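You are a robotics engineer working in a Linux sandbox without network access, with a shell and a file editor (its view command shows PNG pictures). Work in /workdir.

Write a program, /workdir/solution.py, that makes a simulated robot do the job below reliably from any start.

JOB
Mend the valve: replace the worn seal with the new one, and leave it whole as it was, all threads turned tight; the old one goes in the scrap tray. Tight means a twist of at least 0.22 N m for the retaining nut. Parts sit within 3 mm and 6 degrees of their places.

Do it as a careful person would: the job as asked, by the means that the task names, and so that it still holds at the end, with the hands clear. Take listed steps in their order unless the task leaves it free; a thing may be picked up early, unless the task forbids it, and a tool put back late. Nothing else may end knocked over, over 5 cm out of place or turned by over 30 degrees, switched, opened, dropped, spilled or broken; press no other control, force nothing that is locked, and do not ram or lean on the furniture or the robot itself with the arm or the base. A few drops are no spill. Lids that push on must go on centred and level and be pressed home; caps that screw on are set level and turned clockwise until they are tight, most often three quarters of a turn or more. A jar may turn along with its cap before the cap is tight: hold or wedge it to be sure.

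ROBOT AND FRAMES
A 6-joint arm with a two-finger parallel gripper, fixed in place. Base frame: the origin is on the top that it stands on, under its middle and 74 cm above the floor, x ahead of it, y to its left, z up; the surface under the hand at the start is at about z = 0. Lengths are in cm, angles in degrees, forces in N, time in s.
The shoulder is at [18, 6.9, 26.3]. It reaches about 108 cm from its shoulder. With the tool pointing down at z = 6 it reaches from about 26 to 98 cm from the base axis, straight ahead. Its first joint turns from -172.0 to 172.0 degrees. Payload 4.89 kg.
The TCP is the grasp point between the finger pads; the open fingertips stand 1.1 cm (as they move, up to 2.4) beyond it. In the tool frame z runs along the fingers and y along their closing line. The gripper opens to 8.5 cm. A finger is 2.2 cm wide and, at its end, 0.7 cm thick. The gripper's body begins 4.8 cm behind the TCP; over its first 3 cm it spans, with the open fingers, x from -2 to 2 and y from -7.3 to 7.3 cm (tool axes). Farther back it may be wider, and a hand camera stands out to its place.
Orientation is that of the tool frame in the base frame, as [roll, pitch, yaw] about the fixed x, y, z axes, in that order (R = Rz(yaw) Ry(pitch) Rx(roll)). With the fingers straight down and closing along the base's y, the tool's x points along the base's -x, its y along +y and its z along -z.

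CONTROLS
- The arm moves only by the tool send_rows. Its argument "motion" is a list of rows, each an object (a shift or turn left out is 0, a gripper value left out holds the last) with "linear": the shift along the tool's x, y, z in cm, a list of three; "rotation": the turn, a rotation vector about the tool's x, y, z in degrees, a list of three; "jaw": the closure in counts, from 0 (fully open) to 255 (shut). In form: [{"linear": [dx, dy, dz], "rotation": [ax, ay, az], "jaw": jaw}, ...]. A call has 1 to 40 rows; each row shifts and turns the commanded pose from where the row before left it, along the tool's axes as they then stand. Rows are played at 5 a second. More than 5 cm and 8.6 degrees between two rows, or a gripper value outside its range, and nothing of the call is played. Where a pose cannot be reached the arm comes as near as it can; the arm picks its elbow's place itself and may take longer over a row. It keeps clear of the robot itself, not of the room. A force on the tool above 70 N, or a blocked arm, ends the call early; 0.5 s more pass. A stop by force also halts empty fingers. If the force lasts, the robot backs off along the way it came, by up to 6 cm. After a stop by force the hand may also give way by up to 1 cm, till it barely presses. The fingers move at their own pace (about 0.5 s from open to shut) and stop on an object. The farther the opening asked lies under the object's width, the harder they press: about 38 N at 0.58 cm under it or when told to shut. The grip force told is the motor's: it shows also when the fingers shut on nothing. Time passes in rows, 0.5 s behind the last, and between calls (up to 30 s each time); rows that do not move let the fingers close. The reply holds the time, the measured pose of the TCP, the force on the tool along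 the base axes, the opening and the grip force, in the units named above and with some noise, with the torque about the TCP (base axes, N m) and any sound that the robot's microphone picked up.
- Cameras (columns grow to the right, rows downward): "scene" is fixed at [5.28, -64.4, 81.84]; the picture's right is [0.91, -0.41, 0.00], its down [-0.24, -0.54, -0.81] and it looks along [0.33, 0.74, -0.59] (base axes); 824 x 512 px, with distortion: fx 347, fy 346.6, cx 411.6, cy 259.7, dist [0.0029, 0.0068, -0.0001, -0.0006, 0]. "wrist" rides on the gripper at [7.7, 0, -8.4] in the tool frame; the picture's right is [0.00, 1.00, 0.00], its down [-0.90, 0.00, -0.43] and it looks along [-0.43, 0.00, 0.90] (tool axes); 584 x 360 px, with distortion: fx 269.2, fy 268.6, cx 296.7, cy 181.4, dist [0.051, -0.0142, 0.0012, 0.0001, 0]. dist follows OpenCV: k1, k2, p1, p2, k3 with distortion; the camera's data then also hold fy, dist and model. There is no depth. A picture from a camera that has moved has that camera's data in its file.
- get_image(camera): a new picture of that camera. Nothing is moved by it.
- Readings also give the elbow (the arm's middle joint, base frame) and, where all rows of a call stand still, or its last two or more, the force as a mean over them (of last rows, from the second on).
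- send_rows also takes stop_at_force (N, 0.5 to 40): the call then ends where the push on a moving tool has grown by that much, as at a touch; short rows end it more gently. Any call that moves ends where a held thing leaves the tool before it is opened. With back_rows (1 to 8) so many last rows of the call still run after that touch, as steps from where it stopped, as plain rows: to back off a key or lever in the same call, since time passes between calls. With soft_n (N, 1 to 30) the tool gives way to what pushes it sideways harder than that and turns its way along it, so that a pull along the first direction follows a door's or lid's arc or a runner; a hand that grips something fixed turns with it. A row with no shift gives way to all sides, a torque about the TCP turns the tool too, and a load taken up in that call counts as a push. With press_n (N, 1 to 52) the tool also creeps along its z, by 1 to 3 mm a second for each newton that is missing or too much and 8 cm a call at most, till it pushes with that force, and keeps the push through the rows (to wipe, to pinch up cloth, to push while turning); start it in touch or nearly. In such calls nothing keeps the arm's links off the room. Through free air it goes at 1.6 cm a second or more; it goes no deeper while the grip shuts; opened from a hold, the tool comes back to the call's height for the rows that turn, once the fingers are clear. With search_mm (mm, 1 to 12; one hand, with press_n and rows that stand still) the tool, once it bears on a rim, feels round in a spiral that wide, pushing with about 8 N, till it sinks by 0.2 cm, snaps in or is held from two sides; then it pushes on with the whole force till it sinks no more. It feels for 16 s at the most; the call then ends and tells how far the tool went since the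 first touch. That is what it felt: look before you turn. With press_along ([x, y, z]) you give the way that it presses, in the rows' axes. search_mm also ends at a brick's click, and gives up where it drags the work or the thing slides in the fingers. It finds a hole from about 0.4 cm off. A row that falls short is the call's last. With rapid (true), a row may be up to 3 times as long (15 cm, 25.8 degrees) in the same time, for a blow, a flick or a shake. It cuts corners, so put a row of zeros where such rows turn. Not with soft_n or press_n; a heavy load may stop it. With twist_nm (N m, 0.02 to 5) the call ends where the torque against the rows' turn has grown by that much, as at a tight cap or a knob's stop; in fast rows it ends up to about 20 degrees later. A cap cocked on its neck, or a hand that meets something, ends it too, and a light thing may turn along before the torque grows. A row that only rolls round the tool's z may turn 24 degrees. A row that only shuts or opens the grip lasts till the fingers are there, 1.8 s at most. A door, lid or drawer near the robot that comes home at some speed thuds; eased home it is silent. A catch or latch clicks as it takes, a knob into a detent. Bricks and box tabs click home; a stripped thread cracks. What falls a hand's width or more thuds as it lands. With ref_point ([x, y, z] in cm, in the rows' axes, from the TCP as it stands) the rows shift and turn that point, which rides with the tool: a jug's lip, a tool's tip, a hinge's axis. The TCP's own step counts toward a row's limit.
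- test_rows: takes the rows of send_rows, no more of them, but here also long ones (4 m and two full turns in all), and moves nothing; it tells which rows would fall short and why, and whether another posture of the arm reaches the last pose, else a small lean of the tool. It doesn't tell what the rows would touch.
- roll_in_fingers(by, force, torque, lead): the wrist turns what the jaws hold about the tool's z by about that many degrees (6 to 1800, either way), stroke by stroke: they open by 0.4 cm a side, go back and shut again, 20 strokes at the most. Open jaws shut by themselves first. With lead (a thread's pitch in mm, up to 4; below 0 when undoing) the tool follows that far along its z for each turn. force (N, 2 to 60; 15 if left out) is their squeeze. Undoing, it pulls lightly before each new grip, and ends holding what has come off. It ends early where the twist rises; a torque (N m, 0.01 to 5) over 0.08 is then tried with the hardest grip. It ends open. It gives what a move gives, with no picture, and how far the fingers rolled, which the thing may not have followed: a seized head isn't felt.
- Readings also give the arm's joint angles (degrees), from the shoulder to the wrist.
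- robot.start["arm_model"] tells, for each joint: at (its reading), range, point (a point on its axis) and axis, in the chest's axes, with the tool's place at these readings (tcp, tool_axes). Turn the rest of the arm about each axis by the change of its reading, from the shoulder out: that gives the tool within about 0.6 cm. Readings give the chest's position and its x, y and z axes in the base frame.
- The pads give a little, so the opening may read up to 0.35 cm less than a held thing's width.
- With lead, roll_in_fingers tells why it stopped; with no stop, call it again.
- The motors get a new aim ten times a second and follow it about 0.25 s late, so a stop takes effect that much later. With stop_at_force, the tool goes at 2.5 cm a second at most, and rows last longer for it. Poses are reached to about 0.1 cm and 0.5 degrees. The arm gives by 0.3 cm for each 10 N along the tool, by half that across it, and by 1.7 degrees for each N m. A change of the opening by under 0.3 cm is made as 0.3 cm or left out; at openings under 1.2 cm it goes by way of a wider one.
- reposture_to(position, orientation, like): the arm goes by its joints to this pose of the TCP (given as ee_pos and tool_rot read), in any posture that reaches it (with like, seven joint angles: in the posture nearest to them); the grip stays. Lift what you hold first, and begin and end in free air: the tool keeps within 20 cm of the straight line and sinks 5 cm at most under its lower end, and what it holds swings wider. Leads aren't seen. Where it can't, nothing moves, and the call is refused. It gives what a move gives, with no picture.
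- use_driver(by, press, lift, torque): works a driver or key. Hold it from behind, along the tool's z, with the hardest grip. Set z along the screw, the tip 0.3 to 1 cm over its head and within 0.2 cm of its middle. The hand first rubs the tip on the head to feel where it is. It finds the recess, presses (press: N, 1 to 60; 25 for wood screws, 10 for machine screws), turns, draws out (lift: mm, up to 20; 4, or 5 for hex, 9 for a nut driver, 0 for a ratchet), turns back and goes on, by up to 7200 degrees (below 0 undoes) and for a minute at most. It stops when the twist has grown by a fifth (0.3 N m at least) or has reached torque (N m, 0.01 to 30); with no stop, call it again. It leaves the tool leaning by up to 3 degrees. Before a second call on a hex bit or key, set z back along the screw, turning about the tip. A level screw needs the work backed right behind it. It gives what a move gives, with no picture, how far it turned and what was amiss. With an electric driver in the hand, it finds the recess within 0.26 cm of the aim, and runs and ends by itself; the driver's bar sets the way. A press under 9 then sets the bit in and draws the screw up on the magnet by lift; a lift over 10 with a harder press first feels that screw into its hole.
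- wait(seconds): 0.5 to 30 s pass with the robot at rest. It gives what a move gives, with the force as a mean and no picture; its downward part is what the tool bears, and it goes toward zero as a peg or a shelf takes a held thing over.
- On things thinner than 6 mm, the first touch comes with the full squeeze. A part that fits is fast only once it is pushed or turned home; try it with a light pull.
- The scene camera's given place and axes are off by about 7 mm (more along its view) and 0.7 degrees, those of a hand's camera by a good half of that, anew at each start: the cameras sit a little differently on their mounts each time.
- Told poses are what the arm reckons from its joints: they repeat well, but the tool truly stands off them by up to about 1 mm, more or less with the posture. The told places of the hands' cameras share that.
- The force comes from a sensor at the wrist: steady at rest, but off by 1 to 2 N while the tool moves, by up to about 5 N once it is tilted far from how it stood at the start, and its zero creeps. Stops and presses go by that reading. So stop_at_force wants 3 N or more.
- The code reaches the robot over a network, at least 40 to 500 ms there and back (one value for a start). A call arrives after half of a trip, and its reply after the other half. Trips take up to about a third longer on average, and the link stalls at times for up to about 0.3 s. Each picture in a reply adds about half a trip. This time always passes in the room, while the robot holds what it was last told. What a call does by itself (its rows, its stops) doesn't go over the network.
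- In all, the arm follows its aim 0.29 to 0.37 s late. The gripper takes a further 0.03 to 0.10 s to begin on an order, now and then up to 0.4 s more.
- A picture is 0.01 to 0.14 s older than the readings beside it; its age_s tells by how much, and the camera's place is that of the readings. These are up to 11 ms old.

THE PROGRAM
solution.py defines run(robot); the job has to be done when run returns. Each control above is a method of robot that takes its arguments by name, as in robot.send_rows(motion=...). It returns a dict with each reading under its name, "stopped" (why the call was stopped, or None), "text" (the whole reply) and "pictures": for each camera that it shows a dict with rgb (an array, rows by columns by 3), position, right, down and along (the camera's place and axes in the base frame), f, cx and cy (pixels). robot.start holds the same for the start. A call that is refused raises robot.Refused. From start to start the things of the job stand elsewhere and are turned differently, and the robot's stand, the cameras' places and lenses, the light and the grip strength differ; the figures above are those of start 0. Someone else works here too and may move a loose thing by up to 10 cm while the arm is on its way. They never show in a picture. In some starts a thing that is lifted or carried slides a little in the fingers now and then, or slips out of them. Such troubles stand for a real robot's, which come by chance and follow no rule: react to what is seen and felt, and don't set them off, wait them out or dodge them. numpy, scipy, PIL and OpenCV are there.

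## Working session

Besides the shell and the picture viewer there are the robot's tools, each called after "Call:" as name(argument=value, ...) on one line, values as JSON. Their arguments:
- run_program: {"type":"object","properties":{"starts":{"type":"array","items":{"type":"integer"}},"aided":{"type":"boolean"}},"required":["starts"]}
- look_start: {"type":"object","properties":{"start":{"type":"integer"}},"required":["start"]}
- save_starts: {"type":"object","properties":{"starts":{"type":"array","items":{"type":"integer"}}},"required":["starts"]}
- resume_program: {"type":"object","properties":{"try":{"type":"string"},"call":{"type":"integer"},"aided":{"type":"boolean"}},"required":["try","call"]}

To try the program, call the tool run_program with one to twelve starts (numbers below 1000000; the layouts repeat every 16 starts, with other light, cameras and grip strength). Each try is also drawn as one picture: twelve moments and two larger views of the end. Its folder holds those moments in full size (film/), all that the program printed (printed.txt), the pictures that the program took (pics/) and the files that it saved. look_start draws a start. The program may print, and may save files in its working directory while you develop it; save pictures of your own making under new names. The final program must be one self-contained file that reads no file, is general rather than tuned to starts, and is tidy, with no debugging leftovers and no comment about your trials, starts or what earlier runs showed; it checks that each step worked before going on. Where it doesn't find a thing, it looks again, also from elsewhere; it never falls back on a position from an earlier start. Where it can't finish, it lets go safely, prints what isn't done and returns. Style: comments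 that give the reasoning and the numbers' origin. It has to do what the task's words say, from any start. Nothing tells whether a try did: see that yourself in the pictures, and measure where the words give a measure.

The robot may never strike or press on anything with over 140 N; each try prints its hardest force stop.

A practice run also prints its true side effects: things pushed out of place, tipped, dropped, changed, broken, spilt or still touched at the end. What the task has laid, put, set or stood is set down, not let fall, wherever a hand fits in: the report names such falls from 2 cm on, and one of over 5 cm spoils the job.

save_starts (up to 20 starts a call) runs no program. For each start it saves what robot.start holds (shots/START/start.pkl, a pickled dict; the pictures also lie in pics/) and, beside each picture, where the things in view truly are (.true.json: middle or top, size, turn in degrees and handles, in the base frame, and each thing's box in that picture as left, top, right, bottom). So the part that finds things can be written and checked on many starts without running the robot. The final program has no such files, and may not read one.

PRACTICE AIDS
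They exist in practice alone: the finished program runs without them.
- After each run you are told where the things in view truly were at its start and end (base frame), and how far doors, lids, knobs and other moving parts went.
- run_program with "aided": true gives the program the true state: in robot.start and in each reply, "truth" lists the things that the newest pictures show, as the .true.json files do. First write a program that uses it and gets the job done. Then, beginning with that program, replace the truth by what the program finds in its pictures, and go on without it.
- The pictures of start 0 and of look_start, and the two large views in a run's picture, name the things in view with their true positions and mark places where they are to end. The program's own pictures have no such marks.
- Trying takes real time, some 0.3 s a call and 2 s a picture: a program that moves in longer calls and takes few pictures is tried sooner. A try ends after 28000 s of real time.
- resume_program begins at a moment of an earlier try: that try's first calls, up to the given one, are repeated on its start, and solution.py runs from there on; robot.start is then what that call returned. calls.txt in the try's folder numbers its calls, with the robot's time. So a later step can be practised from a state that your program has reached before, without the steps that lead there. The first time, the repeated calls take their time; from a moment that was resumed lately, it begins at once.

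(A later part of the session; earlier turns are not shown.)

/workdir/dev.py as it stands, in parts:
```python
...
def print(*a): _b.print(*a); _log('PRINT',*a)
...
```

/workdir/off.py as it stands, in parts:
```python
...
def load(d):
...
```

Call:
run_program(starts=[48,49,50,51], aided=true)

```text
start 48: the program ran to its end; ended at 2533 s after 1111 calls; force stops 8, the hardest at 152 N; side effects: valve scrap tipped; valve float on the floor; picture: runs/026_start48/film.png
truly, at the start (base frame, cm): new seal middle [65.3, -32.8, 0.8], turned 51.0 degrees; piston middle [54.3, -23.5, 9.2], turned -45.0 degrees; float middle [54.3, -23.5, 13.6], turned -45.0 degrees; retaining nut middle [54.3, -23.5, 16.7], turned -45.0 degrees; flush button middle [54.3, -23.5, 20.0], turned -45.0 degrees; worn seal middle [54.3, -23.5, 5.8], turned -45.0 degrees; valve scrap top [78.5, -43.2, 0.4], turned -44.0 degrees
truly, at the end (base frame, cm): 
GIVEUP flush button there is no room for the flush button
GIVEUP float the float is nowhere to be seen
piston: the fingers did not find it; trying again
piston: the fingers did not find it; trying again
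piston: the hand met something; trying again
solution.py:332: RuntimeWarning: invalid value encountered in scalar divide
  return matches.sum(-1) / np.maximum(seen.sum(-1), 0.6 * seen.shape[-1])
GIVEUP piston there is no room for the piston
GIVEUP worn seal the scrap tray is nowhere to be seen
new seal: the fingers are empty; trying again
new seal: the hand met something; trying again
new seal: the hand met something; trying again
new seal: the hand met something; trying again
new seal: the hand met something; trying again
new seal: the hand met something; trying again
new seal: the hand met something; trying again
new seal: the hand met something; trying again
new seal: the hand met something; trying again
GIVEUP new seal the new seal failed 8 times

start 49: the program ran to its end; ended at 1777 s after 851 calls; force stops 4, the hardest at 114 N; side effects: valve worn on the floor; valve worn was dropped, not set down; picture: runs/026_start49/film.png
truly, at the start (base frame, cm): new seal middle [72.7, 1.6, 0.8], turned 11.0 degrees; piston middle [55.0, 6.8, 9.2], turned 0.0 degrees; float middle [55.0, 6.8, 13.6], turned 0.0 degrees; retaining nut middle [55.0, 6.8, 16.7], turned 0.0 degrees; flush button middle [55.0, 6.8, 20.0], turned 0.0 degrees; worn seal middle [55.0, 6.8, 5.8], turned 0.0 degrees; valve scrap top [85.0, 13.6, 0.4], turned -25.0 degrees; leaflet middle [62.9, 35.8, 13.3], turned -2.0 degrees
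truly, at the end (base frame, cm): new seal middle [77.0, -7.3, 0.8], turned 83.0 degrees; piston middle [35.6, 20.4, 2.6], turned -115.0 degrees; float middle [53.0, -11.2, 1.8], turned 128.0 degrees; retaining nut middle [65.0, -11.2, 1.4], turned -37.0 degrees; flush button middle [83.2, 14.3, 2.1], turned 122.0 degrees; valve scrap top [85.3, 14.2, 0.4], turned -25.0 degrees; scrap tray middle [85.3, 14.2, 1.1], turned -25.0 degrees
flush button: the hand met something; trying again
flush button: the hand met something; trying again
flush button: the hand met something; trying again
flush button: the hand met something; trying again
flush button: the hand met something; trying again
flush button: the hand met something; trying again
flush button: the hand met something; trying again
flush button: the hand met something; trying again
GIVEUP flush button the flush button failed 8 times
worn seal: the hand met something; trying again
worn seal: the arm fell short; trying again
worn seal: the arm fell short; trying again
worn seal: the hand met something; trying again
worn seal: the hand met something; trying again
worn seal: the arm fell short; trying again
worn seal: the arm fell short; trying again
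worn seal: the hand met something; trying again
GIVEUP worn seal the worn seal failed 8 times
new seal: the arm fell short; trying again

start 50: the program ran to its end; ended at 3494 s after 1483 calls; force stops 35, the hardest at 192 N; side effects: valve worn on the floor; valve float on the floor; valve worn was dropped, not set down; picture: runs/026_start50/film.png
truly, at the start (base frame, cm): new seal middle [73.9, 3.7, 0.8], turned -126.0 degrees; piston middle [55.0, 6.8, 9.2], turned 0.0 degrees; float middle [55.0, 6.8, 13.6], turned 0.0 degrees; retaining nut middle [55.0, 6.8, 16.7], turned 0.0 degrees; flush button middle [55.0, 6.8, 20.0], turned 0.0 degrees; worn seal middle [55.0, 6.8, 5.8], turned 0.0 degrees; valve scrap top [90.5, 6.6, 0.4], turned 16.0 degrees
truly, at the end (base frame, cm): 
flush button: the hand met something; trying again
flush button: the hand met something; trying again
flush button: the hand met something; trying again
flush button: the hand met something; trying again
flush button: the hand met something; trying again
flush button: the hand met something; trying again
flush button: the hand met something; trying again
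flush button: the hand met something; trying again
GIVEUP flush button the flush button failed 8 times
retaining nut: the hand met something; trying again
retaining nut: the hand met something; trying again
retaining nut: the hand met something; trying again
retaining nut: the hand met something; trying again
retaining nut: the hand met something; trying again
retaining nut: the hand met something; trying again
retaining nut: the hand met something; trying again
retaining nut: the hand met something; trying again
GIVEUP retaining nut the retaining nut failed 8 times
float: the hand met something; trying again
float: the arm fell short; trying again
float: the hand met something; trying again
float: the hand met something; trying again
float: the hand met something; trying again
float: the arm fell short; trying again
float: the hand met something; trying again
float: the hand met something; trying again
GIVEUP float the float failed 8 times
worn seal: the hand met something; trying again
worn seal: the hand met something; trying again
worn seal: the hand met something; trying again
worn seal: the arm fell short; trying again
worn seal: the arm fell short; trying again
worn seal: the hand met something; trying again
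worn seal: the hand met something; trying again
worn seal: the hand met something; trying again
GIVEUP worn seal the worn seal failed 8 times
new seal: the hand met something; trying again
new seal: the hand met something; trying again
new seal: the hand met something; trying again
new seal: the hand met something; trying again
new seal: the hand met something; trying again
new seal: the hand met something; trying again
new seal: the hand met something; trying again
new seal: the hand met something; trying again
GIVEUP new seal the new seal failed 8 times

start 51: the program ran to its end; ended at 3763 s after 1489 calls; force stops 23, the hardest at 144 N; side effects: valve worn was dropped, not set down; picture: runs/026_start51/film.png
truly, at the start (base frame, cm): new seal middle [76.8, 4.2, 0.8], turned -29.0 degrees; piston middle [55.0, -3.2, 9.2], turned 0.0 degrees; float middle [55.0, -3.2, 13.6], turned 0.0 degrees; retaining nut middle [55.0, -3.2, 16.7], turned 0.0 degrees; flush button middle [55.0, -3.2, 20.0], turned 0.0 degrees; worn seal middle [55.0, -3.2, 5.8], turned 0.0 degrees; valve scrap top [83.3, -13.3, 0.4], turned 5.0 degrees; leaflet middle [56.2, 28.4, 13.3], turned 12.0 degrees
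truly, at the end (base frame, cm): new seal middle [65.0, -21.5, 0.8], turned -151.0 degrees; piston middle [20.6, 46.2, 2.8], turned 64.0 degrees; float middle [47.1, -17.7, 1.8], turned 124.0 degrees; retaining nut middle [56.9, -23.3, 1.4], turned 93.0 degrees; flush button middle [44.5, -22.0, 1.3], turned -166.0 degrees; worn seal middle [50.9, -14.3, 1.5], turned 125.0 degrees; valve scrap top [83.8, -13.1, 0.4], turned 4.0 degrees; scrap tray middle [83.8, -13.1, 1.1], turned 4.0 degrees
flush button: it slipped out of the fingers; trying again
float: the hand met something; trying again
float: the hand met something; trying again
float: the hand met something; trying again
float: the hand met something; trying again
float: the hand met something; trying again
float: the hand met something; trying again
float: the hand met something; trying again
float: the hand met something; trying again
GIVEUP float the float failed 8 times
piston: the hand met something; trying again
piston: the hand met something; trying again
piston: the hand met something; trying again
piston: the arm fell short; trying again
piston: the arm fell short; trying again
piston: the hand met something; trying again
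piston: the hand met something; trying again
piston: the hand met something; trying again
GIVEUP piston the piston failed 8 times
worn seal: the arm fell short; trying again
worn seal: the hand met something; trying again
worn seal: the hand met something; trying again
worn seal: the hand met something; trying again
worn seal: the hand met something; trying again
worn seal: the hand met something; trying again
worn seal: the hand met something; trying again
worn seal: the hand met something; trying again
worn seal: the hand met something; trying again
GIVEUP worn seal the worn seal failed 8 times
new seal: the hand met something; trying again
new seal: the hand met something; trying again
new seal: the hand met something; trying again
new seal: the hand met something; trying again
new seal: the hand met something; trying again
new seal: the hand met something; trying again
new seal: the hand met something; trying again
new seal: the hand met something; trying again
GIVEUP new seal the new seal failed 8 times
```

```bash
cd /workdir; grep -n "^##\|@@@@\|PRINT\|=====" runs/026_start49/log.txt | cut -c1-170 | head -90
```

```text
17:## yaw 25 crowd 17.7
21:## valve [55.01, 6.74, 0.0] [55.0, 6.8, 9.2] mount [-0.01, 0.51, -0.22, -0.23, -0.41, 0.09] tray [84.73, 13.31, 0.0] {'centre': [85.0, 13.6, 0.4], 'tilt': 0, 'yaw': -2
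22:===== flush button <lambda>
23:## yaw -5 crowd 6.0
27:## grip flush button ([0.01, -0.06, 0.05], 'lean', 0.0, 0)
31:## hold flush button ([0.05, -0.09, 0.14], 'lean', 0.0, 0)
32:## yaw -135 crowd 0.3
34:@@@@ DROP flush button [29.0, 7.0, 0.0] 11 -33
38:===== flush button <lambda>
39:## yaw 25 crowd 17.7
43:## height flush button None [-0.9, 5.0]
59:## newcomers [[83.0, 12.0, 0.0], [87.0, 14.0, 0.0], [83.0, 17.0, 0.0], [84.0, -28.0, 0.0], [49.0, 56.0, 0.0], [56.0, 63.0, 0.0]] [83.0, 13.8, 2.1]
66:## fallen flush button 3 [83.0, 12.0, 0.0] 0.55 ([-0.02, -0.03, -0.01], 'lean', 50.0, 47)
67:## locate flush button [83.61, 14.5, 1.29] ([-0.02, -0.03, -0.01], 'lean', 50.0, 47)
68:## righting [82.26, 13.28, 2.95] turned 24 tilt 45 -> -4 goal 0 cost 49.9
70:PRINT flush button: the hand met something; trying again
73:## yaw 25 crowd 17.7
77:## height flush button None [-0.9, 5.0]
85:## fallen flush button 3 [84.0, 14.0, 0.0] 0.53 ([-0.22, -0.2, 0.94], 'lean', 128.0, 47)
86:## locate flush button [83.19, 14.49, 3.81] ([-0.22, -0.2, 0.94], 'lean', 128.0, 47)
95:## righting [82.45, 12.87, 3.84] turned -124 tilt -45 -> -7 goal 90 cost 22.3
100:PRINT flush button: the hand met something; trying again
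103:## yaw 25 crowd 17.7
107:## height flush button None [-0.9, 5.0]
115:## fallen flush button 3 [83.0, 14.0, 0.0] 0.55 ([0.02, -0.06, -0.02], 'lean', 49.0, 47)
116:## locate flush button [83.64, 14.66, 1.26] ([0.02, -0.06, -0.02], 'lean', 49.0, 47)
117:## righting [82.32, 13.47, 2.92] turned 24 tilt 45 -> -3 goal 0 cost 50.8
119:PRINT flush button: the hand met something; trying again
122:## yaw 25 crowd 17.7
126:## height flush button None [-0.9, 5.0]
134:## fallen flush button 3 [84.0, 15.0, 0.0] 0.54 ([-0.26, -0.18, 1.01], 'lean', 127.0, 47)
135:## locate flush button [83.2, 14.7, 3.87] ([-0.26, -0.18, 1.01], 'lean', 127.0, 47)
144:## righting [82.48, 13.31, 4.09] turned -127 tilt -30 -> 7 goal 90 cost 22.4
149:PRINT flush button: the hand met something; trying again
152:## yaw 25 crowd 17.7
156:## height flush button None [-0.9, 5.0]
164:## fallen flush button 3 [83.0, 15.0, 0.0] 0.55 ([0.0, -0.12, -0.04], 'lean', 49.0, 47)
165:## locate flush button [83.72, 14.8, 1.25] ([0.0, -0.12, -0.04], 'lean', 49.0, 47)
166:## righting [82.4, 13.6, 2.91] turned 24 tilt 45 -> -3 goal 0 cost 49.4
168:PRINT flush button: the hand met something; trying again
171:## yaw 25 crowd 17.7
175:## height flush button None [-0.9, 5.0]
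183:## fallen flush button 3 [84.0, 15.0, 0.0] 0.53 ([-0.36, -0.22, 0.99], 'lean', 126.0, 47)
184:## locate flush button [83.33, 14.8, 3.83] ([-0.36, -0.22, 0.99], 'lean', 126.0, 47)
193:## righting [82.27, 13.33, 3.89] turned -136 tilt -45 -> -9 goal 90 cost 21.8
198:PRINT flush button: the hand met something; trying again
201:## yaw 25 crowd 17.7
205:## height flush button None [-0.9, 5.0]
213:## fallen flush button 3 [83.0, 15.0, 0.0] 0.55 ([0.03, -0.01, 0.08], 'lean', 50.0, 47)
214:## locate flush button [83.86, 15.02, 1.38] ([0.03, -0.01, 0.08], 'lean', 50.0, 47)
215:## righting [82.52, 13.82, 3.04] turned 24 tilt 45 -> -4 goal 0 cost 47.7
217:PRINT flush button: the hand met something; trying again
220:## yaw 25 crowd 17.7
224:## height flush button None [-0.9, 5.0]
232:## fallen flush button 3 [84.0, 15.0, 0.0] 0.54 ([0.04, -0.02, 0.01], 'lean', 49.0, 47)
233:## locate flush button [83.86, 14.99, 1.29] ([0.04, -0.02, 0.01], 'lean', 49.0, 47)
234:## righting [82.54, 13.81, 2.95] turned 24 tilt 45 -> -3 goal 0 cost 47.9
236:PRINT flush button: the hand met something; trying again
237:PRINT GIVEUP flush button the flush button failed 8 times
239:===== retaining nut <lambda>
240:## yaw -5 crowd 5.3
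244:## grip retaining nut ([0.01, -0.06, 0.03], 'lean', 0.0, 0)
252:## hold retaining nut ([0.01, -0.05, 0.11], 'lean', 1.0, 2)
253:## yaw -125 crowd 13.3
256:@@@@ DROP retaining nut [5.0, 7.0, 0.0] 33 -61
260:===== retaining nut <lambda>
261:## yaw 25 crowd 17.7
265:## height retaining nut None [0.0, 2.7]
281:## newcomers [[40.0, 13.0, 0.0], [84.0, 10.0, 0.0], [21.0, -35.0, 0.0], [26.0, -32.0, 0.0], [87.0, 19.0, 0.0], [80.0, 12.0, 0.0]] [39.6, 12.8, 1.4]
288:## fallen retaining nut 3 [40.0, 13.0, 0.0] 0.81 ([0.06, -0.06, -0.1], 'lean', 1.0, 0)
289:## locate retaining nut [39.67, 12.76, -0.03] ([0.06, -0.06, -0.1], 'lean', 1.0, 0)
290:## yaw -5 crowd 4.7
295:## grip retaining nut ([0.1, -0.02, -0.07], 'lean', 0.0, 0)
297:@@@@ GOT retaining nut 0
298:## park [10.0, -18.0, 0.0]
299:## yaw 5 crowd 2.7
302:## hold retaining nut ([0.02, -0.05, 0.05], 'lean', 0.0, 0)
307:===== float <lambda>
308:## yaw 65 crowd 8.0
312:## grip float ([0.01, -0.06, 0.0], 'lean', 0.0, 0)
316:## hold float ([-0.02, -0.04, 0.09], 'lean', 0.0, 0)
317:## yaw 5 crowd 12.0
319:@@@@ DROP float [-8.0, -3.0, 0.0] 33 -102
323:===== float <lambda>
324:## yaw 25 crowd 17.7
328:## height float None [0.0, 3.6]
344:## newcomers [[38.0, 2.0, 0.0], [82.0, 10.0, 0.0], [83.0, 19.0, 0.0], [87.0, 11.0, 0.0], [96.0, -46.0, 0.0], [35.0, -32.0, 0.0]] [39.1, 2.4, 1.8]
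351:## fallen float 3 [38.0, 2.0, 0.0] 0.93 ([0.03, -0.02, -0.12], 'lean', 0.0, 0)
352:## locate float [39.13, 2.37, -0.12] ([0.03, -0.02, -0.12], 'lean', 0.0, 0)
353:## yaw 115 crowd 2.3
```

View /workdir/runs/026_start49/film.png

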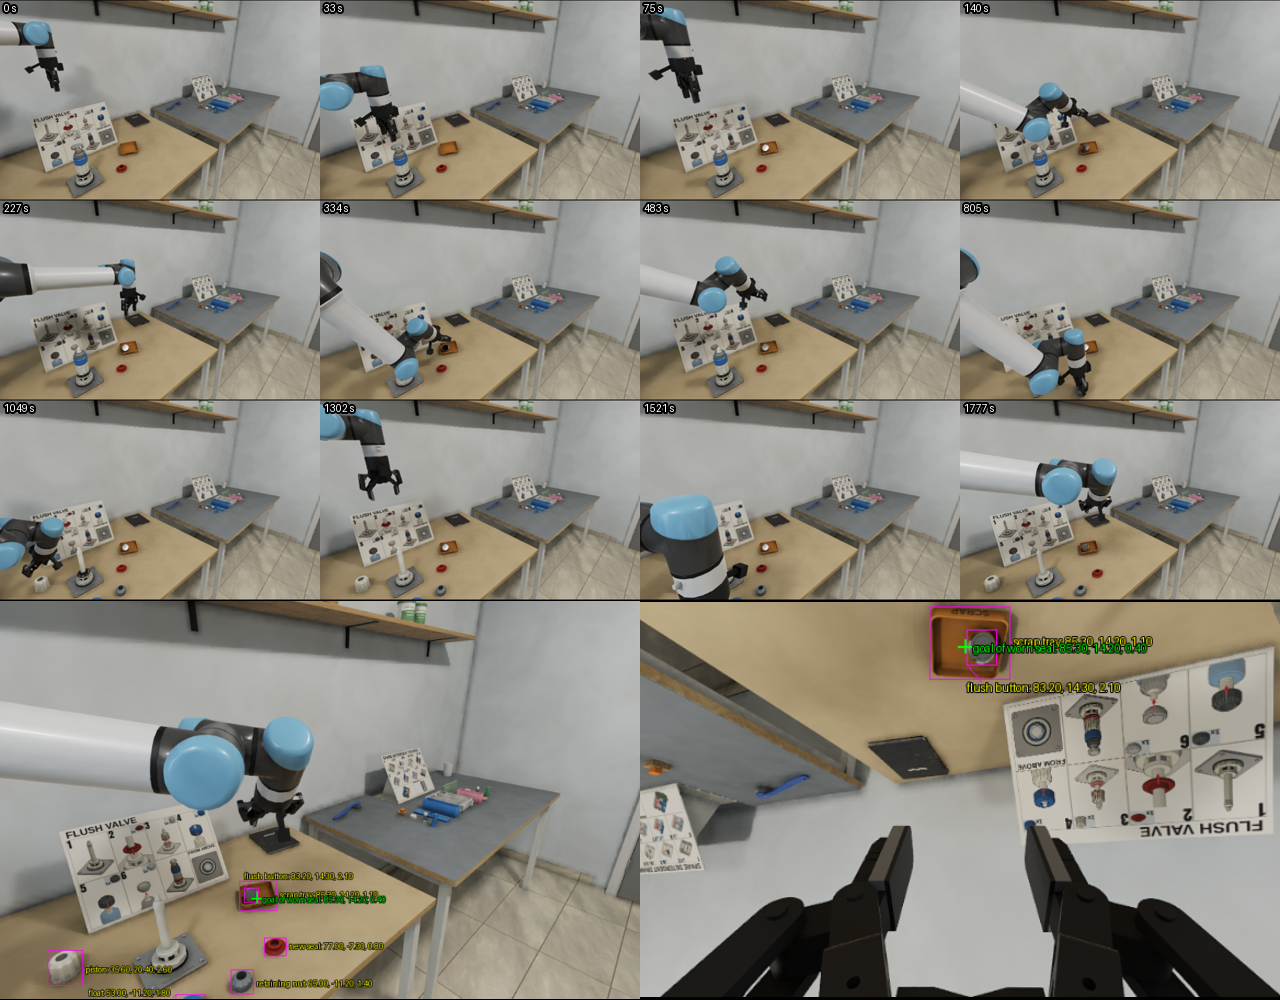

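```bash
cd /workdir && cat > rep2.py <<'EOF'
import sys,glob,re
for d in sorted(glob.glob('runs/%s*'%sys.argv[1])):
    L=open(d+'/log.txt').read().split('\n'); print(d)
    last=None;n=0
    for i,l in enumerate(L):
        o=None
        if l.startswith('@@@@'): o=l; n=0
        elif l.startswith('## fallen'): o='   '+l[10:].replace("'lean', ",'')
        elif l.startswith('## righting'): o='   '+l[3:]
        elif l.startswith(('PRINT','Trace')):
            p=L[i-1]; o=' !'+l[6:].replace('; trying again','')+' | '+re.sub(r' Tz.*?( w [\d.]+)',r'\1',p)[:170]; n+=1
        if o and (n<=int(sys.argv[2]) or 'GIVEUP' in o): print(o[:230])
EOF
python3 rep2.py 026 2
```

```text
runs/026_start48
@@@@ DROP flush button [26.0, -21.0, 0.0] 13 -44
   flush button 3 [82.0, -42.0, 0.0] 0.73 ([0.04, 0.05, 0.27], 2.0, 0)
   righting [81.46, -42.44, 3.25] turned 148 tilt -45 -> -44 goal 0 cost 39.2
 !GIVEUP flush button there is no room for the flush button | ## hold flush button ([-0.06, 0.04, 0.18], 'lean', 0.0, 2)
@@@@ DROP retaining nut [-6.0, -21.0, 0.0] 12 -55
   retaining nut 3 [33.0, -54.0, 0.0] 0 None
   retaining nut 3 [37.0, -52.0, 0.0] 0 None
   retaining nut 3 [33.0, -49.0, 0.0] 0.19 ([-19.55, -6.32, -0.04], 174.0, 0)
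   retaining nut 3 [35.0, -46.0, 0.0] 0.51 ([-13.16, -4.18, 0.46], 34.0, 0)
   retaining nut 3 [51.0, -41.0, 0.0] 0.94 ([-0.05, 0.07, -0.02], 1.0, 0)
@@@@ GOT retaining nut 0
@@@@ DROP float [-0.0, -9.0, 0.0] 33 -57
   float 3 [33.0, -54.0, 0.0] 0 None
   float 3 [37.0, -53.0, 0.0] 0 None
   float 3 [33.0, -49.0, 0.0] 0 None
   float 3 [37.0, -49.0, 0.0] 0 None
   float 3 [39.0, -44.0, 0.0] 0 None
   float 3 [35.0, -45.0, 0.0] 0 None
   float 3 [33.0, -54.0, 0.0] 0 None
   float 3 [37.0, -53.0, 0.0] 0 None
   float 3 [33.0, -49.0, 0.0] 0 None
   float 3 [37.0, -49.0, 0.0] 0 None
   float 3 [39.0, -44.0, 0.0] 0 None
   float 3 [35.0, -45.0, 0.0] 0 None
 !GIVEUP float the float is nowhere to be seen | ## fallen float 3 [35.0, -45.0, 0.0] 0 None
@@@@ DROP piston [-7.0, -1.0, 0.0] 33 -74
 !piston: the fingers did not find it | 445 grip/jaws 1114.9 [53.84, -23.37, 18.35] F [-0.9, -0.2, 1.4] w 2.16   
 !piston: the fingers did not find it | 458 grip/jaws 1136.5 [53.85, -23.38, 18.47] F [-0.9, 0.5, 1.3] w 2.16   
   piston 3 [33.0, -54.0, 0.0] 0 None
   piston 3 [37.0, -53.0, 0.0] 0.31 ([-2.66, -11.17, 0.59], 119.0, 93)
   piston 3 [33.0, -49.0, 0.0] 0.31 ([-7.52, -7.18, 0.55], 50.0, 93)
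   piston 3 [37.0, -49.0, 0.0] 0.39 ([-3.66, -6.38, 0.91], 56.0, 93)
   piston 3 [40.0, -43.0, 0.0] 0.5 ([-0.37, -0.58, -0.13], 89.0, 93)
   piston 3 [34.0, -45.0, 0.0] 0.3 ([-7.6, -6.34, 0.91], 13.0, 93)
   piston 3 [33.0, -54.0, 0.0] 0 None
   piston 3 [37.0, -53.0, 0.0] 0.31 ([-2.7, -11.16, 0.7], 119.0, 93)
   piston 3 [33.0, -49.0, 0.0] 0.3 ([-7.6, -7.24, 0.95], 45.0, 93)
   piston 3 [40.0, -42.0, 0.0] 0.76 ([0.03, -0.0, -0.01], 94.0, 93)
   righting [40.47, -40.01, 3.47] turned 33 tilt 45 -> -41 goal -180 cost 0.5
 !GIVEUP piston there is no room for the piston | ## hold piston ([0.06, 0.09, -0.1], 'lean', 180.0, 177)
@@@@ DROP worn seal [21.0, -23.0, 0.0] 13 -65
   worn seal 3 [28.0, -21.0, 0.0] 0 None
   worn seal 3 [24.0, -20.0, 0.0] 0 None
   worn seal 3 [28.0, -17.0, 0.0] 0 None
   worn seal 3 [22.0, -16.0, 0.0] 0 None
   worn seal 3 [29.0, -28.0, 0.0] 0 None
   worn seal 3 [83.0, -39.0, 0.0] 0.73 ([29.1, -16.42, -5.1], 178.0, 0)
   righting [82.82, -40.21, 2.28] turned 54 tilt 45 -> 45 goal -180 cost 56.8
@@@@ GOT worn seal 0
 !GIVEUP worn seal the scrap tray is nowhere to be seen | 815 look ['look_from', 'look']
 !new seal: the fingers are empty | 842 look ['take_standing', 'look']
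   new seal 3 [61.0, -40.0, 0.0] 0.86 ([-3.76, -6.52, -0.04], 0.0, 0)
@@@@ DROP new seal [4.0, 9.0, 0.0] 33 -71
   new seal 3 [28.0, -21.0, 0.0] 0 None
   new seal 3 [23.0, -19.0, 0.0] 0 None
   new seal 3 [27.0, -17.0, 0.0] 0 None
   new seal 3 [22.0, -15.0, 0.0] 0 None
   new seal 3 [58.0, -9.0, 0.0] 0.87 ([-7.65, 24.05, 0.77], 143.0, 0)
   righting [57.42, -9.7, 2.74] turned 87 tilt 45 -> 9 goal -180 cost 195.7
 !new seal: the hand met something | 969 take_fallen/travel 2248.4 [56.52, -15.5, 13.9] F [1.0, -0.3, -1.2] w 8.52   stopped in row 16: the force on the tool passed it
   new seal 3 [57.0, -9.0, 0.0] 0.87 ([-7.66, 24.04, 0.76], 143.0, 0)
   righting [57.41, -9.71, 2.73] turned 87 tilt 45 -> 9 goal -180 cost 196.6
 !new seal: the hand met something | 989 take_fallen/travel 2289.2 [56.32, -14.58, 14.89] F [1.0, -0.5, -1.3] w 8.52   stopped in row 15: the force on the tool passed it
   new seal 3 [57.0, -9.0, 0.0] 0.88 ([-7.65, 24.05, 0.75], 143.0, 0)
   righting [57.38, -9.69, 2.72] turned 85 tilt 45 -> 9 goal -180 cost 189.8
 !GIVEUP new seal the new seal failed 8 times | PRINT new seal: the hand met something; trying again
runs/026_start49
@@@@ DROP flush button [29.0, 7.0, 0.0] 11 -33
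   flush button 3 [83.0, 12.0, 0.0] 0.55 ([-0.02, -0.03, -0.01], 50.0, 47)
   righting [82.26, 13.28, 2.95] turned 24 tilt 45 -> -4 goal 0 cost 49.9
 !flush button: the hand met something | 81 take_fallen/travel 130.8 [77.63, 9.67, 12.08] F [-1.4, -1.5, -1.1] w 8.53   stopped in row 23: the arm was blocked (forearm on
   flush button 3 [84.0, 14.0, 0.0] 0.53 ([-0.22, -0.2, 0.94], 128.0, 47)
   righting [82.45, 12.87, 3.84] turned -124 tilt -45 -> -7 goal 90 cost 22.3
 !flush button: the hand met something | 112 take_fallen/go 183.6 [82.46, 12.63, 4.41] F [-2.2, -0.5, -0.4] w 5.83   stopped in row 15: the force on the tool changed b
   flush button 3 [83.0, 14.0, 0.0] 0.55 ([0.02, -0.06, -0.02], 49.0, 47)
   righting [82.32, 13.47, 2.92] turned 24 tilt 45 -> -3 goal 0 cost 50.8
 !GIVEUP flush button the flush button failed 8 times | PRINT flush button: the hand met something; trying again
@@@@ DROP retaining nut [5.0, 7.0, 0.0] 33 -61
   retaining nut 3 [40.0, 13.0, 0.0] 0.81 ([0.06, -0.06, -0.1], 1.0, 0)
@@@@ GOT retaining nut 0
@@@@ DROP float [-8.0, -3.0, 0.0] 33 -102
   float 3 [38.0, 2.0, 0.0] 0.93 ([0.03, -0.02, -0.12], 0.0, 0)
@@@@ GOT float 0
@@@@ DROP piston [-3.0, 7.0, 0.0] 33 -87
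   piston 3 [69.0, 20.0, 0.0] 0.76 ([0.04, 0.02, 0.09], 93.0, 93)
   righting [68.31, 20.66, 3.58] turned 92 tilt -45 -> 33 goal 15 cost 48.7
   piston 3 [39.0, 17.0, 0.0] 0.75 ([-0.02, -0.03, 0.01], 0.0, 0)
@@@@ GOT piston 0
@@@@ DROP worn seal [5.0, -6.0, 0.0] 33 -92
   worn seal 3 [80.0, 41.0, 0.0] 0 None
 !worn seal: the hand met something | 533 look_at/look_from 1195.3 [64.08, 53.22, 28.27] F [-1.8, -2.5, 0.3] w 7.57   stopped in row 21: the force on the tool passed it
 !worn seal: the arm fell short | 538 side_view/travel 1205.0 [44.6, -0.55, 24.63] F [-2.8, -1.3, -0.6] w 8.47   
   worn seal 3 [80.0, 42.0, 0.0] 0 None
 !GIVEUP worn seal the worn seal failed 8 times | PRINT worn seal: the hand met something; trying again
@@@@ DROP new seal [-6.0, -2.0, 0.0] 33 -57
   new seal 3 [40.0, 15.0, 0.0] 0.86 ([0.07, -0.1, -0.1], 0.0, 0)
@@@@ GOT new seal 0
runs/026_start50
@@@@ DROP flush button [-5.0, 7.0, 0.0] 33 -60
   flush button 3 [55.0, 20.0, 0.0] 0.62 ([-0.04, 0.26, -0.08], 128.0, 134)
   righting [55.14, 17.66, 3.0] turned 63 tilt 45 -> -7 goal -180 cost 194.2
 !flush button: the hand met something | 81 take_fallen/travel 154.9 [55.05, 12.46, 15.86] F [0.7, 1.0, 0.7] w 8.47   stopped in row 17: the force on the tool passed it
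   flush button 3 [55.0, 18.0, 0.0] 0.6 ([-0.05, 0.19, -0.13], 133.0, 134)
   righting [55.32, 17.68, 2.88] turned 76 tilt 45 -> -1 goal -180 cost 193.1
 !flush button: the hand met something | 101 take_fallen/travel 199.9 [55.91, 12.58, 17.0] F [-0.1, -0.2, -0.6] w 8.47   stopped in row 15: the force on the tool passed it
   flush button 3 [55.0, 18.0, 0.0] 0.59 ([-0.01, 0.4, 0.43], 135.0, 134)
   righting [55.31, 17.9, 3.43] turned 72 tilt 45 -> 0 goal -180 cost 215.5
 !GIVEUP flush button the flush button failed 8 times | PRINT flush button: the hand met something; trying again
@@@@ DROP retaining nut [-7.0, -2.0, 0.0] 33 43
   retaining nut 3 [26.0, -34.0, 0.0] 0.3 ([16.71, -70.9, 0.14], 104.0, 0)
   retaining nut 3 [30.0, -32.0, 0.0] 0.35 ([23.47, -69.59, 1.13], 98.0, 0)
   retaining nut 3 [31.0, -43.0, 0.0] 0.3 ([23.89, -80.59, 1.34], 70.0, 0)
   retaining nut 3 [25.0, -42.0, 0.0] 0.26 ([18.66, -79.98, 0.96], 87.0, 0)
   retaining nut 3 [35.0, -41.0, 0.0] 0.3 ([26.59, -79.18, 1.01], 96.0, 0)
   retaining nut 3 [40.0, -41.0, 0.0] 0.29 ([31.0, -77.19, 2.02], 86.0, 0)
 !retaining nut: the hand met something | 343 look_at/look_from 933.4 [48.66, 53.34, 28.1] F [0.3, -0.9, -0.1] w 8.52   stopped in row 18: the force on the tool passed it
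   retaining nut 3 [54.0, 22.0, 0.0] 0.46 ([47.69, -17.6, 0.38], 129.0, 0)
   retaining nut 2 [60.0, 7.0, 0.0] 0.59 ([50.34, -30.76, 0.55], 88.0, 0)
   righting [57.3, 7.01, 2.87] turned -4 tilt 30 -> 28 goal 90 cost 216.9
 !retaining nut: the hand met something | 395 take_fallen/go 1043.5 [53.47, 6.87, 7.44] F [-1.4, -0.6, -0.3] w 6.24   stopped in row 5: the force on the tool changed by
   retaining nut 3 [54.0, 22.0, 0.0] 0.47 ([47.23, -17.83, 1.83], 44.0, 0)
   retaining nut 3 [58.0, 21.0, 0.0] 0.52 ([52.09, -18.1, 1.18], 99.0, 0)
   righting [59.42, 18.56, 3.28] turned 62 tilt 45 -> -54 goal 0 cost 159.6
 !GIVEUP retaining nut the retaining nut failed 8 times | PRINT retaining nut: the hand met something; trying again
@@@@ DROP float [6.0, -8.0, 0.0] 33 -47
   float 3 [42.0, 26.0, 0.0] 0 None
   float 3 [75.0, 29.0, 0.0] 0 None
 !float: the hand met something | 616 look_at/look_from 1543.8 [58.74, 53.3, 28.33] F [-1.2, -6.9, 1.7] w 7.6   stopped in row 21: the force on the tool passed it
 !float: the arm fell short | 621 side_view/travel 1554.7 [59.55, -5.37, 25.0] F [-0.2, -2.2, -0.3] w 8.52   
   float 3 [75.0, 30.0, 0.0] 0 None
   float 3 [73.0, 36.0, 0.0] 0 None
   float 3 [42.0, 26.0, 0.0] 0 None
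   float 3 [40.0, 41.0, 0.0] 0 None
   float 3 [47.0, 35.0, 0.0] 0 None
   float 3 [43.0, 45.0, 0.0] 0 None
   float 3 [42.0, 26.0, 0.0] 0 None
   float 3 [75.0, 29.0, 0.0] 0 None
 !GIVEUP float the float failed 8 times | PRINT float: the hand met something; trying again
@@@@ DROP piston [-7.0, 7.0, 0.0] 33 -103
   piston 3 [45.0, 16.0, 0.0] 0.83 ([-0.06, -0.07, -0.01], 1.0, 0)
@@@@ GOT piston 0
@@@@ DROP worn seal [8.0, -0.0, 0.0] 33 -94
   worn seal 3 [42.0, 26.0, 0.0] 0 None
   worn seal 3 [40.0, 42.0, 0.0] 0 None
 !worn seal: the hand met something | 1046 look_at/look_from 2498.3 [56.56, 53.0, 28.41] F [-0.6, -2.2, 0.2] w 7.96   stopped in row 24: the force on the tool passed it
 !worn seal: the hand met something | 1077 look_at/look_from 2557.1 [50.32, 53.77, 27.94] F [-0.1, -6.1, 1.5] w 8.45   stopped in row 19: the force on the tool passed it
   worn seal 3 [42.0, 26.0, 0.0] 0 None
 !GIVEUP worn seal the worn seal failed 8 times | PRINT worn seal: the hand met something; trying again
@@@@ DROP new seal [11.0, -18.0, 0.0] 19 -45
   new seal 3 [44.0, -5.0, 0.0] 0.95 ([-20.44, 6.32, -15.48], 179.0, 46)
   righting [44.6, -3.81, 2.27] turned -127 tilt 45 -> -64 goal -70 cost 244.2
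 !new seal: the hand met something | 1340 take_fallen/travel 3093.8 [48.14, -0.19, 15.12] F [1.1, -0.8, 0.0] w 8.47   stopped in row 40: the force on the tool passed it
   new seal 3 [44.0, -4.0, 0.0] 0.96 ([-20.44, 6.32, -15.44], 179.0, 46)
   righting [44.62, -3.84, 2.32] turned -130 tilt 45 -> -64 goal -70 cost 246.4
 !new seal: the hand met something | 1360 take_fallen/travel 3149.4 [48.22, -0.39, 15.12] F [1.1, -1.2, -1.0] w 8.47   stopped in row 40: the force on the tool passed it
   new seal 3 [44.0, -4.0, 0.0] 0.96 ([-20.42, 6.32, -15.44], 179.0, 46)
   righting [44.64, -3.82, 2.3] turned -129 tilt 45 -> -64 goal -70 cost 246.4
 !GIVEUP new seal the new seal failed 8 times | PRINT new seal: the hand met something; trying again
runs/026_start51
@@@@ DROP flush button [-2.0, -22.0, 0.0] 18 -50
   flush button 3 [49.0, -14.0, 0.0] 0.68 ([0.09, -0.1, -0.01], 1.0, 0)
@@@@ GOT flush button 0
 !flush button: it slipped out of the fingers | 88 hover/travel 170.5 [41.77, -9.71, 27.89] F [-0.2, -0.4, 0.5] w 0.0 ([2.8, -1.6, -26.4], 0) ['heard: thud'] stopped in row 13: the held thing left the tool; t
   flush button 3 [45.0, -11.0, 0.0] 0.7 ([0.13, -0.13, 0.01], 2.0, 0)
@@@@ GOT flush button 0
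@@@@ DROP retaining nut [32.0, -6.0, 0.0] 16 31
   retaining nut 3 [87.0, -14.0, 0.0] 0.9 ([0.15, -0.14, 0.01], 0.0, 0)
   righting [85.03, -12.79, 2.97] turned 142 tilt -45 -> -45 goal 0 cost 43.0
   retaining nut 3 [57.0, -23.0, 0.0] 0.92 ([0.1, -0.19, -0.05], 0.0, 0)
@@@@ GOT retaining nut 0
@@@@ DROP float [12.0, -20.0, 0.0] 24 -30
   float 3 [50.0, -14.0, 0.0] 0.96 ([0.16, -0.15, -0.11], 170.0, 170)
   righting [50.21, -12.12, 2.73] turned -109 tilt 45 -> -36 goal -90 cost 204.7
 !float: the hand met something | 290 take_fallen/travel 795.5 [53.19, -8.04, 16.69] F [0.3, -0.5, 3.1] w 8.53   stopped in row 39: the force on the tool passed it
   float 3 [50.0, -13.0, 0.0] 0.94 ([0.17, -0.15, -0.11], 169.0, 170)
   righting [50.2, -12.11, 2.73] turned -106 tilt 45 -> -36 goal -90 cost 215.2
 !float: the hand met something | 311 take_fallen/travel 852.7 [53.16, -8.1, 16.47] F [-2.8, -2.0, 6.2] w 8.53   stopped in row 39: the force on the tool passed it
   float 3 [50.0, -13.0, 0.0] 0.94 ([0.14, -0.15, -0.08], 169.0, 170)
   righting [50.16, -12.1, 2.75] turned -105 tilt 45 -> -36 goal -90 cost 215.8
 !GIVEUP float the float failed 8 times | PRINT float: the hand met something; trying again
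@@@@ DROP piston [-8.0, 6.0, 0.0] 33 -85
   piston 3 [89.0, -10.0, 0.0] 0 None
   piston 3 [89.0, -15.0, 0.0] 0 None
   piston 2 [52.0, -9.0, 0.0] 0.46 ([31.91, -54.09, -0.23], 95.0, 93)
   piston 2 [59.0, -5.0, 0.0] 0.58 ([39.09, -51.09, 0.39], 94.0, 93)
   righting [59.21, -4.89, 4.03] turned 5 tilt 30 -> 34 goal 90 cost 182.8
 !piston: the hand met something | 514 take_fallen/go 1389.7 [54.13, -4.88, 10.04] F [-1.9, 0.1, 1.0] w 6.85   stopped in row 2: the force on the tool changed by
   piston 3 [110.0, -42.0, 0.0] 0.23 ([89.99, -85.88, 0.11], 127.0, 93)
   piston 3 [89.0, -10.0, 0.0] 0 None
   piston 3 [107.0, -40.0, 0.0] 0.17 ([86.09, -85.93, -0.17], 96.0, 93)
   piston 3 [89.0, -15.0, 0.0] 0 None
   piston 3 [22.0, -59.0, 0.0] 0.34 ([3.18, -107.19, 1.06], 88.0, 93)
   piston 3 [26.0, -59.0, 0.0] 0.38 ([5.79, -106.92, 0.26], 85.0, 93)
   piston 3 [89.0, -10.0, 0.0] 0 None
   piston 2 [52.0, -9.0, 0.0] 0.46 ([31.9, -54.1, -0.2], 94.0, 93)
   piston 3 [89.0, -15.0, 0.0] 0 None
 !piston: the hand met something | 657 look_at/look_from 1753.8 [66.28, 42.99, 27.52] F [0.7, -0.3, 1.3] w 8.32   stopped in row 24: the force on the tool passed it
   piston 3 [89.0, -11.0, 0.0] 0 None
   piston 2 [52.0, -9.0, 0.0] 0.45 ([31.95, -54.12, -0.22], 94.0, 93)
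   piston 3 [89.0, -15.0, 0.0] 0 None
   piston 2 [59.0, -5.0, 0.0] 0.59 ([39.08, -51.03, 0.12], 94.0, 93)
   righting [59.19, -4.83, 3.76] turned 5 tilt 30 -> 34 goal 90 cost 186.7
 !GIVEUP piston the piston failed 8 times | PRINT piston: the hand met something; trying again
@@@@ DROP worn seal [3.0, -9.0, 0.0] 33 -42
   worn seal 3 [51.0, -15.0, 0.0] 0.58 ([0.1, -0.23, -0.1], 151.0, 150)
   righting [51.26, -13.65, 2.71] turned -90 tilt 45 -> 16 goal -180 cost 220.4
 !worn seal: the hand met something | 1139 take_fallen/travel 2887.5 [53.22, -8.98, 15.41] F [3.4, -1.0, 3.8] w 8.48   stopped in row 37: the force on the tool passed it
   worn seal 3 [51.0, -14.0, 0.0] 0.59 ([0.09, -0.23, -0.11], 151.0, 150)
   righting [51.26, -13.66, 2.71] turned -90 tilt 45 -> 16 goal -180 cost 222.8
 !worn seal: the hand met something | 1159 take_fallen/travel 2942.4 [53.14, -9.13, 15.54] F [0.4, -2.6, 3.3] w 8.48   stopped in row 37: the force on the tool passed it
   worn seal 3 [51.0, -14.0, 0.0] 0.59 ([0.08, -0.25, -0.05], 151.0, 150)
   righting [51.27, -13.68, 2.76] turned -92 tilt 45 -> 16 goal -180 cost 228.4
 !GIVEUP worn seal the worn seal failed 8 times | PRINT worn seal: the hand met something; trying again
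@@@@ DROP new seal [9.0, 1.0, 0.0] 33 -39
   new seal 3 [66.0, -23.0, 0.0] 0.95 ([0.1, -0.18, -0.06], 179.0, 180)
   righting [64.83, -21.09, 2.32] turned 134 tilt -45 -> -45 goal -180 cost 87.3
 !new seal: the hand met something | 1339 take_fallen/go 3396.0 [63.26, -16.82, 8.81] F [0.9, 0.0, 2.6] w 7.13   stopped in row 3: the arm was blocked (hand on som
   new seal 3 [65.0, -22.0, 0.0] 0.94 ([0.13, -0.16, -0.06], 179.0, 180)
   righting [64.82, -21.1, 2.32] turned 138 tilt -45 -> -45 goal -180 cost 84.6
 !new seal: the hand met something | 1361 take_fallen/go 3449.9 [62.51, -16.99, 8.21] F [1.4, 0.8, 2.6] w 7.13   stopped in row 2: the arm was blocked; the command
   new seal 3 [65.0, -22.0, 0.0] 0.96 ([0.13, -0.17, -0.1], 179.0, 180)
   righting [64.87, -21.08, 2.28] turned 134 tilt -45 -> -45 goal -180 cost 87.1
 !GIVEUP new seal the new seal failed 8 times | PRINT new seal: the hand met something; trying again
```

```bash
cd /workdir && sed -n 60,125p runs/026_start48/log.txt | cut -c1-200; python3 - <<'EOF'
import pickle,glob
f=sorted(glob.glob('/workdir/shots/*/start.pkl'))[0]
s=pickle.load(open(f,'rb')); print(f); print(s['arm_model'])
EOF
```

```text
71 look_at/look_from 118.4 [82.49, -37.02, 27.93] F [-0.4, 0.3, -0.2] Tz 0.01 w 8.52   
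72 look ['look_from', 'look']
74 look_at/look_from 123.5 [76.7, -39.63, 27.99] F [0.2, 0.5, -0.4] Tz 0.01 w 8.52   
75 look ['look_from', 'look']
77 look_at/look_from 128.6 [77.57, -45.91, 28.01] F [-0.1, 0.7, 0.4] Tz 0.0 w 8.52   
78 look ['look_from', 'look']
## fallen flush button 3 [82.0, -42.0, 0.0] 0.73 ([0.04, 0.05, 0.27], 'lean', 2.0, 0)
## locate flush button [81.88, -43.16, 0.72] ([0.04, 0.05, 0.27], 'lean', 2.0, 0)
## righting [81.46, -42.44, 3.25] turned 148 tilt -45 -> -44 goal 0 cost 39.2
81 take_fallen/travel 140.4 [78.96, -38.09, 9.28] F [-1.7, 2.5, 2.4] Tz 0.04 w 8.52   
82 take_fallen/jaws 141.9 [78.94, -38.09, 9.26] F [-1.8, 2.5, 2.5] Tz 0.07 w 5.84   
83 take_fallen/go 146.1 [81.53, -42.41, 3.22] F [-1.6, 3.3, 2.1] Tz 0.02 w 5.84   
## grip flush button ([0.2, 0.28, 0.23], 'lean', 1.0, 0)
84 grip/jaws 152.3 [81.54, -42.38, 3.3] F [-1.5, 3.3, 4.3] Tz -0.05 w 4.56   
85 take_fallen/go 154.6 [82.32, -43.11, 6.19] F [-1.9, 2.5, 0.8] Tz 0.05 w 4.56 ([0.3, -1.0, -1.7], 0)  
86 look ['take_fallen', 'look']
## hold flush button ([0.1, 0.28, 0.41], 'lean', 1.0, 0)
## park [-12.0, 14.0, 0.0]
## yaw -105 crowd 0.0
89 hover/travel 164.3 [44.46, -11.61, 28.02] F [1.0, -0.5, -2.3] Tz 0.11 w 4.56 ([0.3, 0.9, -1.7], 1)  
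90 hover/travel 166.9 [41.75, -10.22, 11.59] F [0.4, 0.1, -1.5] Tz 0.02 w 4.56 ([0.5, 0.7, -1.8], 2)  
91 look ['hover', 'look']
## hold flush button ([-0.17, -0.04, 0.49], 'lean', 0.0, 2)
## park [-20.0, -2.0, 0.0]
## yaw -95 crowd 0.0
94 hover/travel 172.8 [33.76, -25.96, 11.62] F [0.3, 0.1, -1.2] Tz 0.03 w 4.56 ([0.7, 0.6, -1.8], 2)  
95 look ['hover', 'look']
## hold flush button ([-0.18, -0.03, 0.42], 'lean', 0.0, 2)
## park [-10.0, -16.0, 0.0]
## yaw -115 crowd 0.0
98 hover/travel 178.4 [43.54, -39.65, 11.53] F [0.3, 0.4, -1.2] Tz -0.02 w 4.56 ([0.9, 0.1, -1.7], 2)  
99 look ['hover', 'look']
## hold flush button ([-0.0, 0.02, 0.17], 'lean', 1.0, 2)
## park [2.0, -20.0, 0.0]
## yaw -135 crowd 0.0
102 hover/travel 184.0 [55.37, -43.44, 11.72] F [-0.1, 0.8, 0.0] Tz -0.08 w 4.56 ([0.9, -0.1, -1.7], 2)  
103 look ['hover', 'look']
## hold flush button ([-0.07, -0.01, 0.16], 'lean', 0.0, 2)
## park [-20.0, -12.0, 0.0]
## yaw -115 crowd 0.0
106 hover/travel 190.3 [33.42, -35.65, 11.8] F [0.1, 0.5, -0.5] Tz -0.04 w 4.56 ([0.9, 0.0, -1.8], 2)  
107 look ['hover', 'look']
## hold flush button ([-0.03, 0.04, 0.14], 'lean', 0.0, 2)
## park [-14.0, 6.0, 0.0]
## yaw -95 crowd 0.0
110 hover/travel 196.1 [39.68, -18.0, 11.75] F [0.3, -0.4, -2.0] Tz 0.05 w 4.56 ([0.6, 0.7, -1.8], 2)  
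111 look ['hover', 'look']
## hold flush button ([-0.06, 0.04, 0.18], 'lean', 0.0, 2)
PRINT GIVEUP flush button there is no room for the flush button
112 clear_hand/shift 204.1 [39.69, -18.06, 27.98] F [0.7, -0.3, -2.2] Tz 0.07 w 4.56 ([0.6, 0.7, -1.8], 2)  
113 look ['clear_hand', 'look']
## hold flush button ([-0.06, -0.01, 0.21], 'lean', 0.0, 2)
## park [-6.0, -28.0, 0.0]
## yaw -115 crowd 0.0
116 hover/travel 210.1 [47.25, -51.56, 11.75] F [0.2, 0.6, -0.6] Tz -0.04 w 4.56 ([1.0, 0.1, -1.8], 2)  
117 look ['hover', 'look']
## hold flush button ([-0.09, 0.02, 0.19], 'lean', 0.0, 2)
## park [10.0, -26.0, 0.0]
## yaw -115 crowd 1.0
120 hover/travel 215.8 [63.56, -49.72, 11.71] F [0.1, 0.6, -0.5] Tz -0.04 w 4.56 ([0.8, 0.2, -1.7], 2)  
121 look ['hover', 'look']
## hold flush button ([-0.03, 0.02, 0.14], 'lean', 1.0, 2)
## park [-12.0, 26.0, 0.0]
## yaw -115 crowd 0.0
124 hover/travel 225.0 [41.71, 1.77, 11.72] F [0.7, -0.2, -2.1] Tz 0.08 w 4.56 ([0.5, 0.7, -1.8], 2)  
125 look ['hover', 'look']
/workdir/shots/0/start.pkl
{'at': [-60.03, -3.1, 0.0, 87.94, 84.86, 89.97, -60.08], 'range': [[-170.0, 170.0], [-95.0, 112.0], [0.0, 0.0], [2.0, 164.0], [-66.0, 273.0], [-170.0, 170.0], [-175.0, 175.0]], 'point': [[6.0, 0.0, 0.0], [17.96, 6.89, 0.0], [17.96, 6.89, 0.0], [5.46, 2.34, 42.44], [24.96, -31.48, 45.96], [35.96, -25.14, 45.96], [40.96, -33.8, 35.96]], 'axis': [[0.0, 0.0, 1.0], [0.8663, 0.4995, 0.0], [0.0, 0.0, 0.0], [0.8663, 0.4995, 0.0], [-0.8663, -0.4995, 0.0], [-0.4995, 0.8663, -0.0002], [0.0005, 0.0, -1.0]], 'slides': [False, False, False, False, False, False, False], 'tcp': [40.97, -33.8, 21.76], 'tool_axes': [[-1.0, -0.0007, -0.0005], [-0.0007, 1.0, 0.0], [0.0005, 0.0, -1.0]]}
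```

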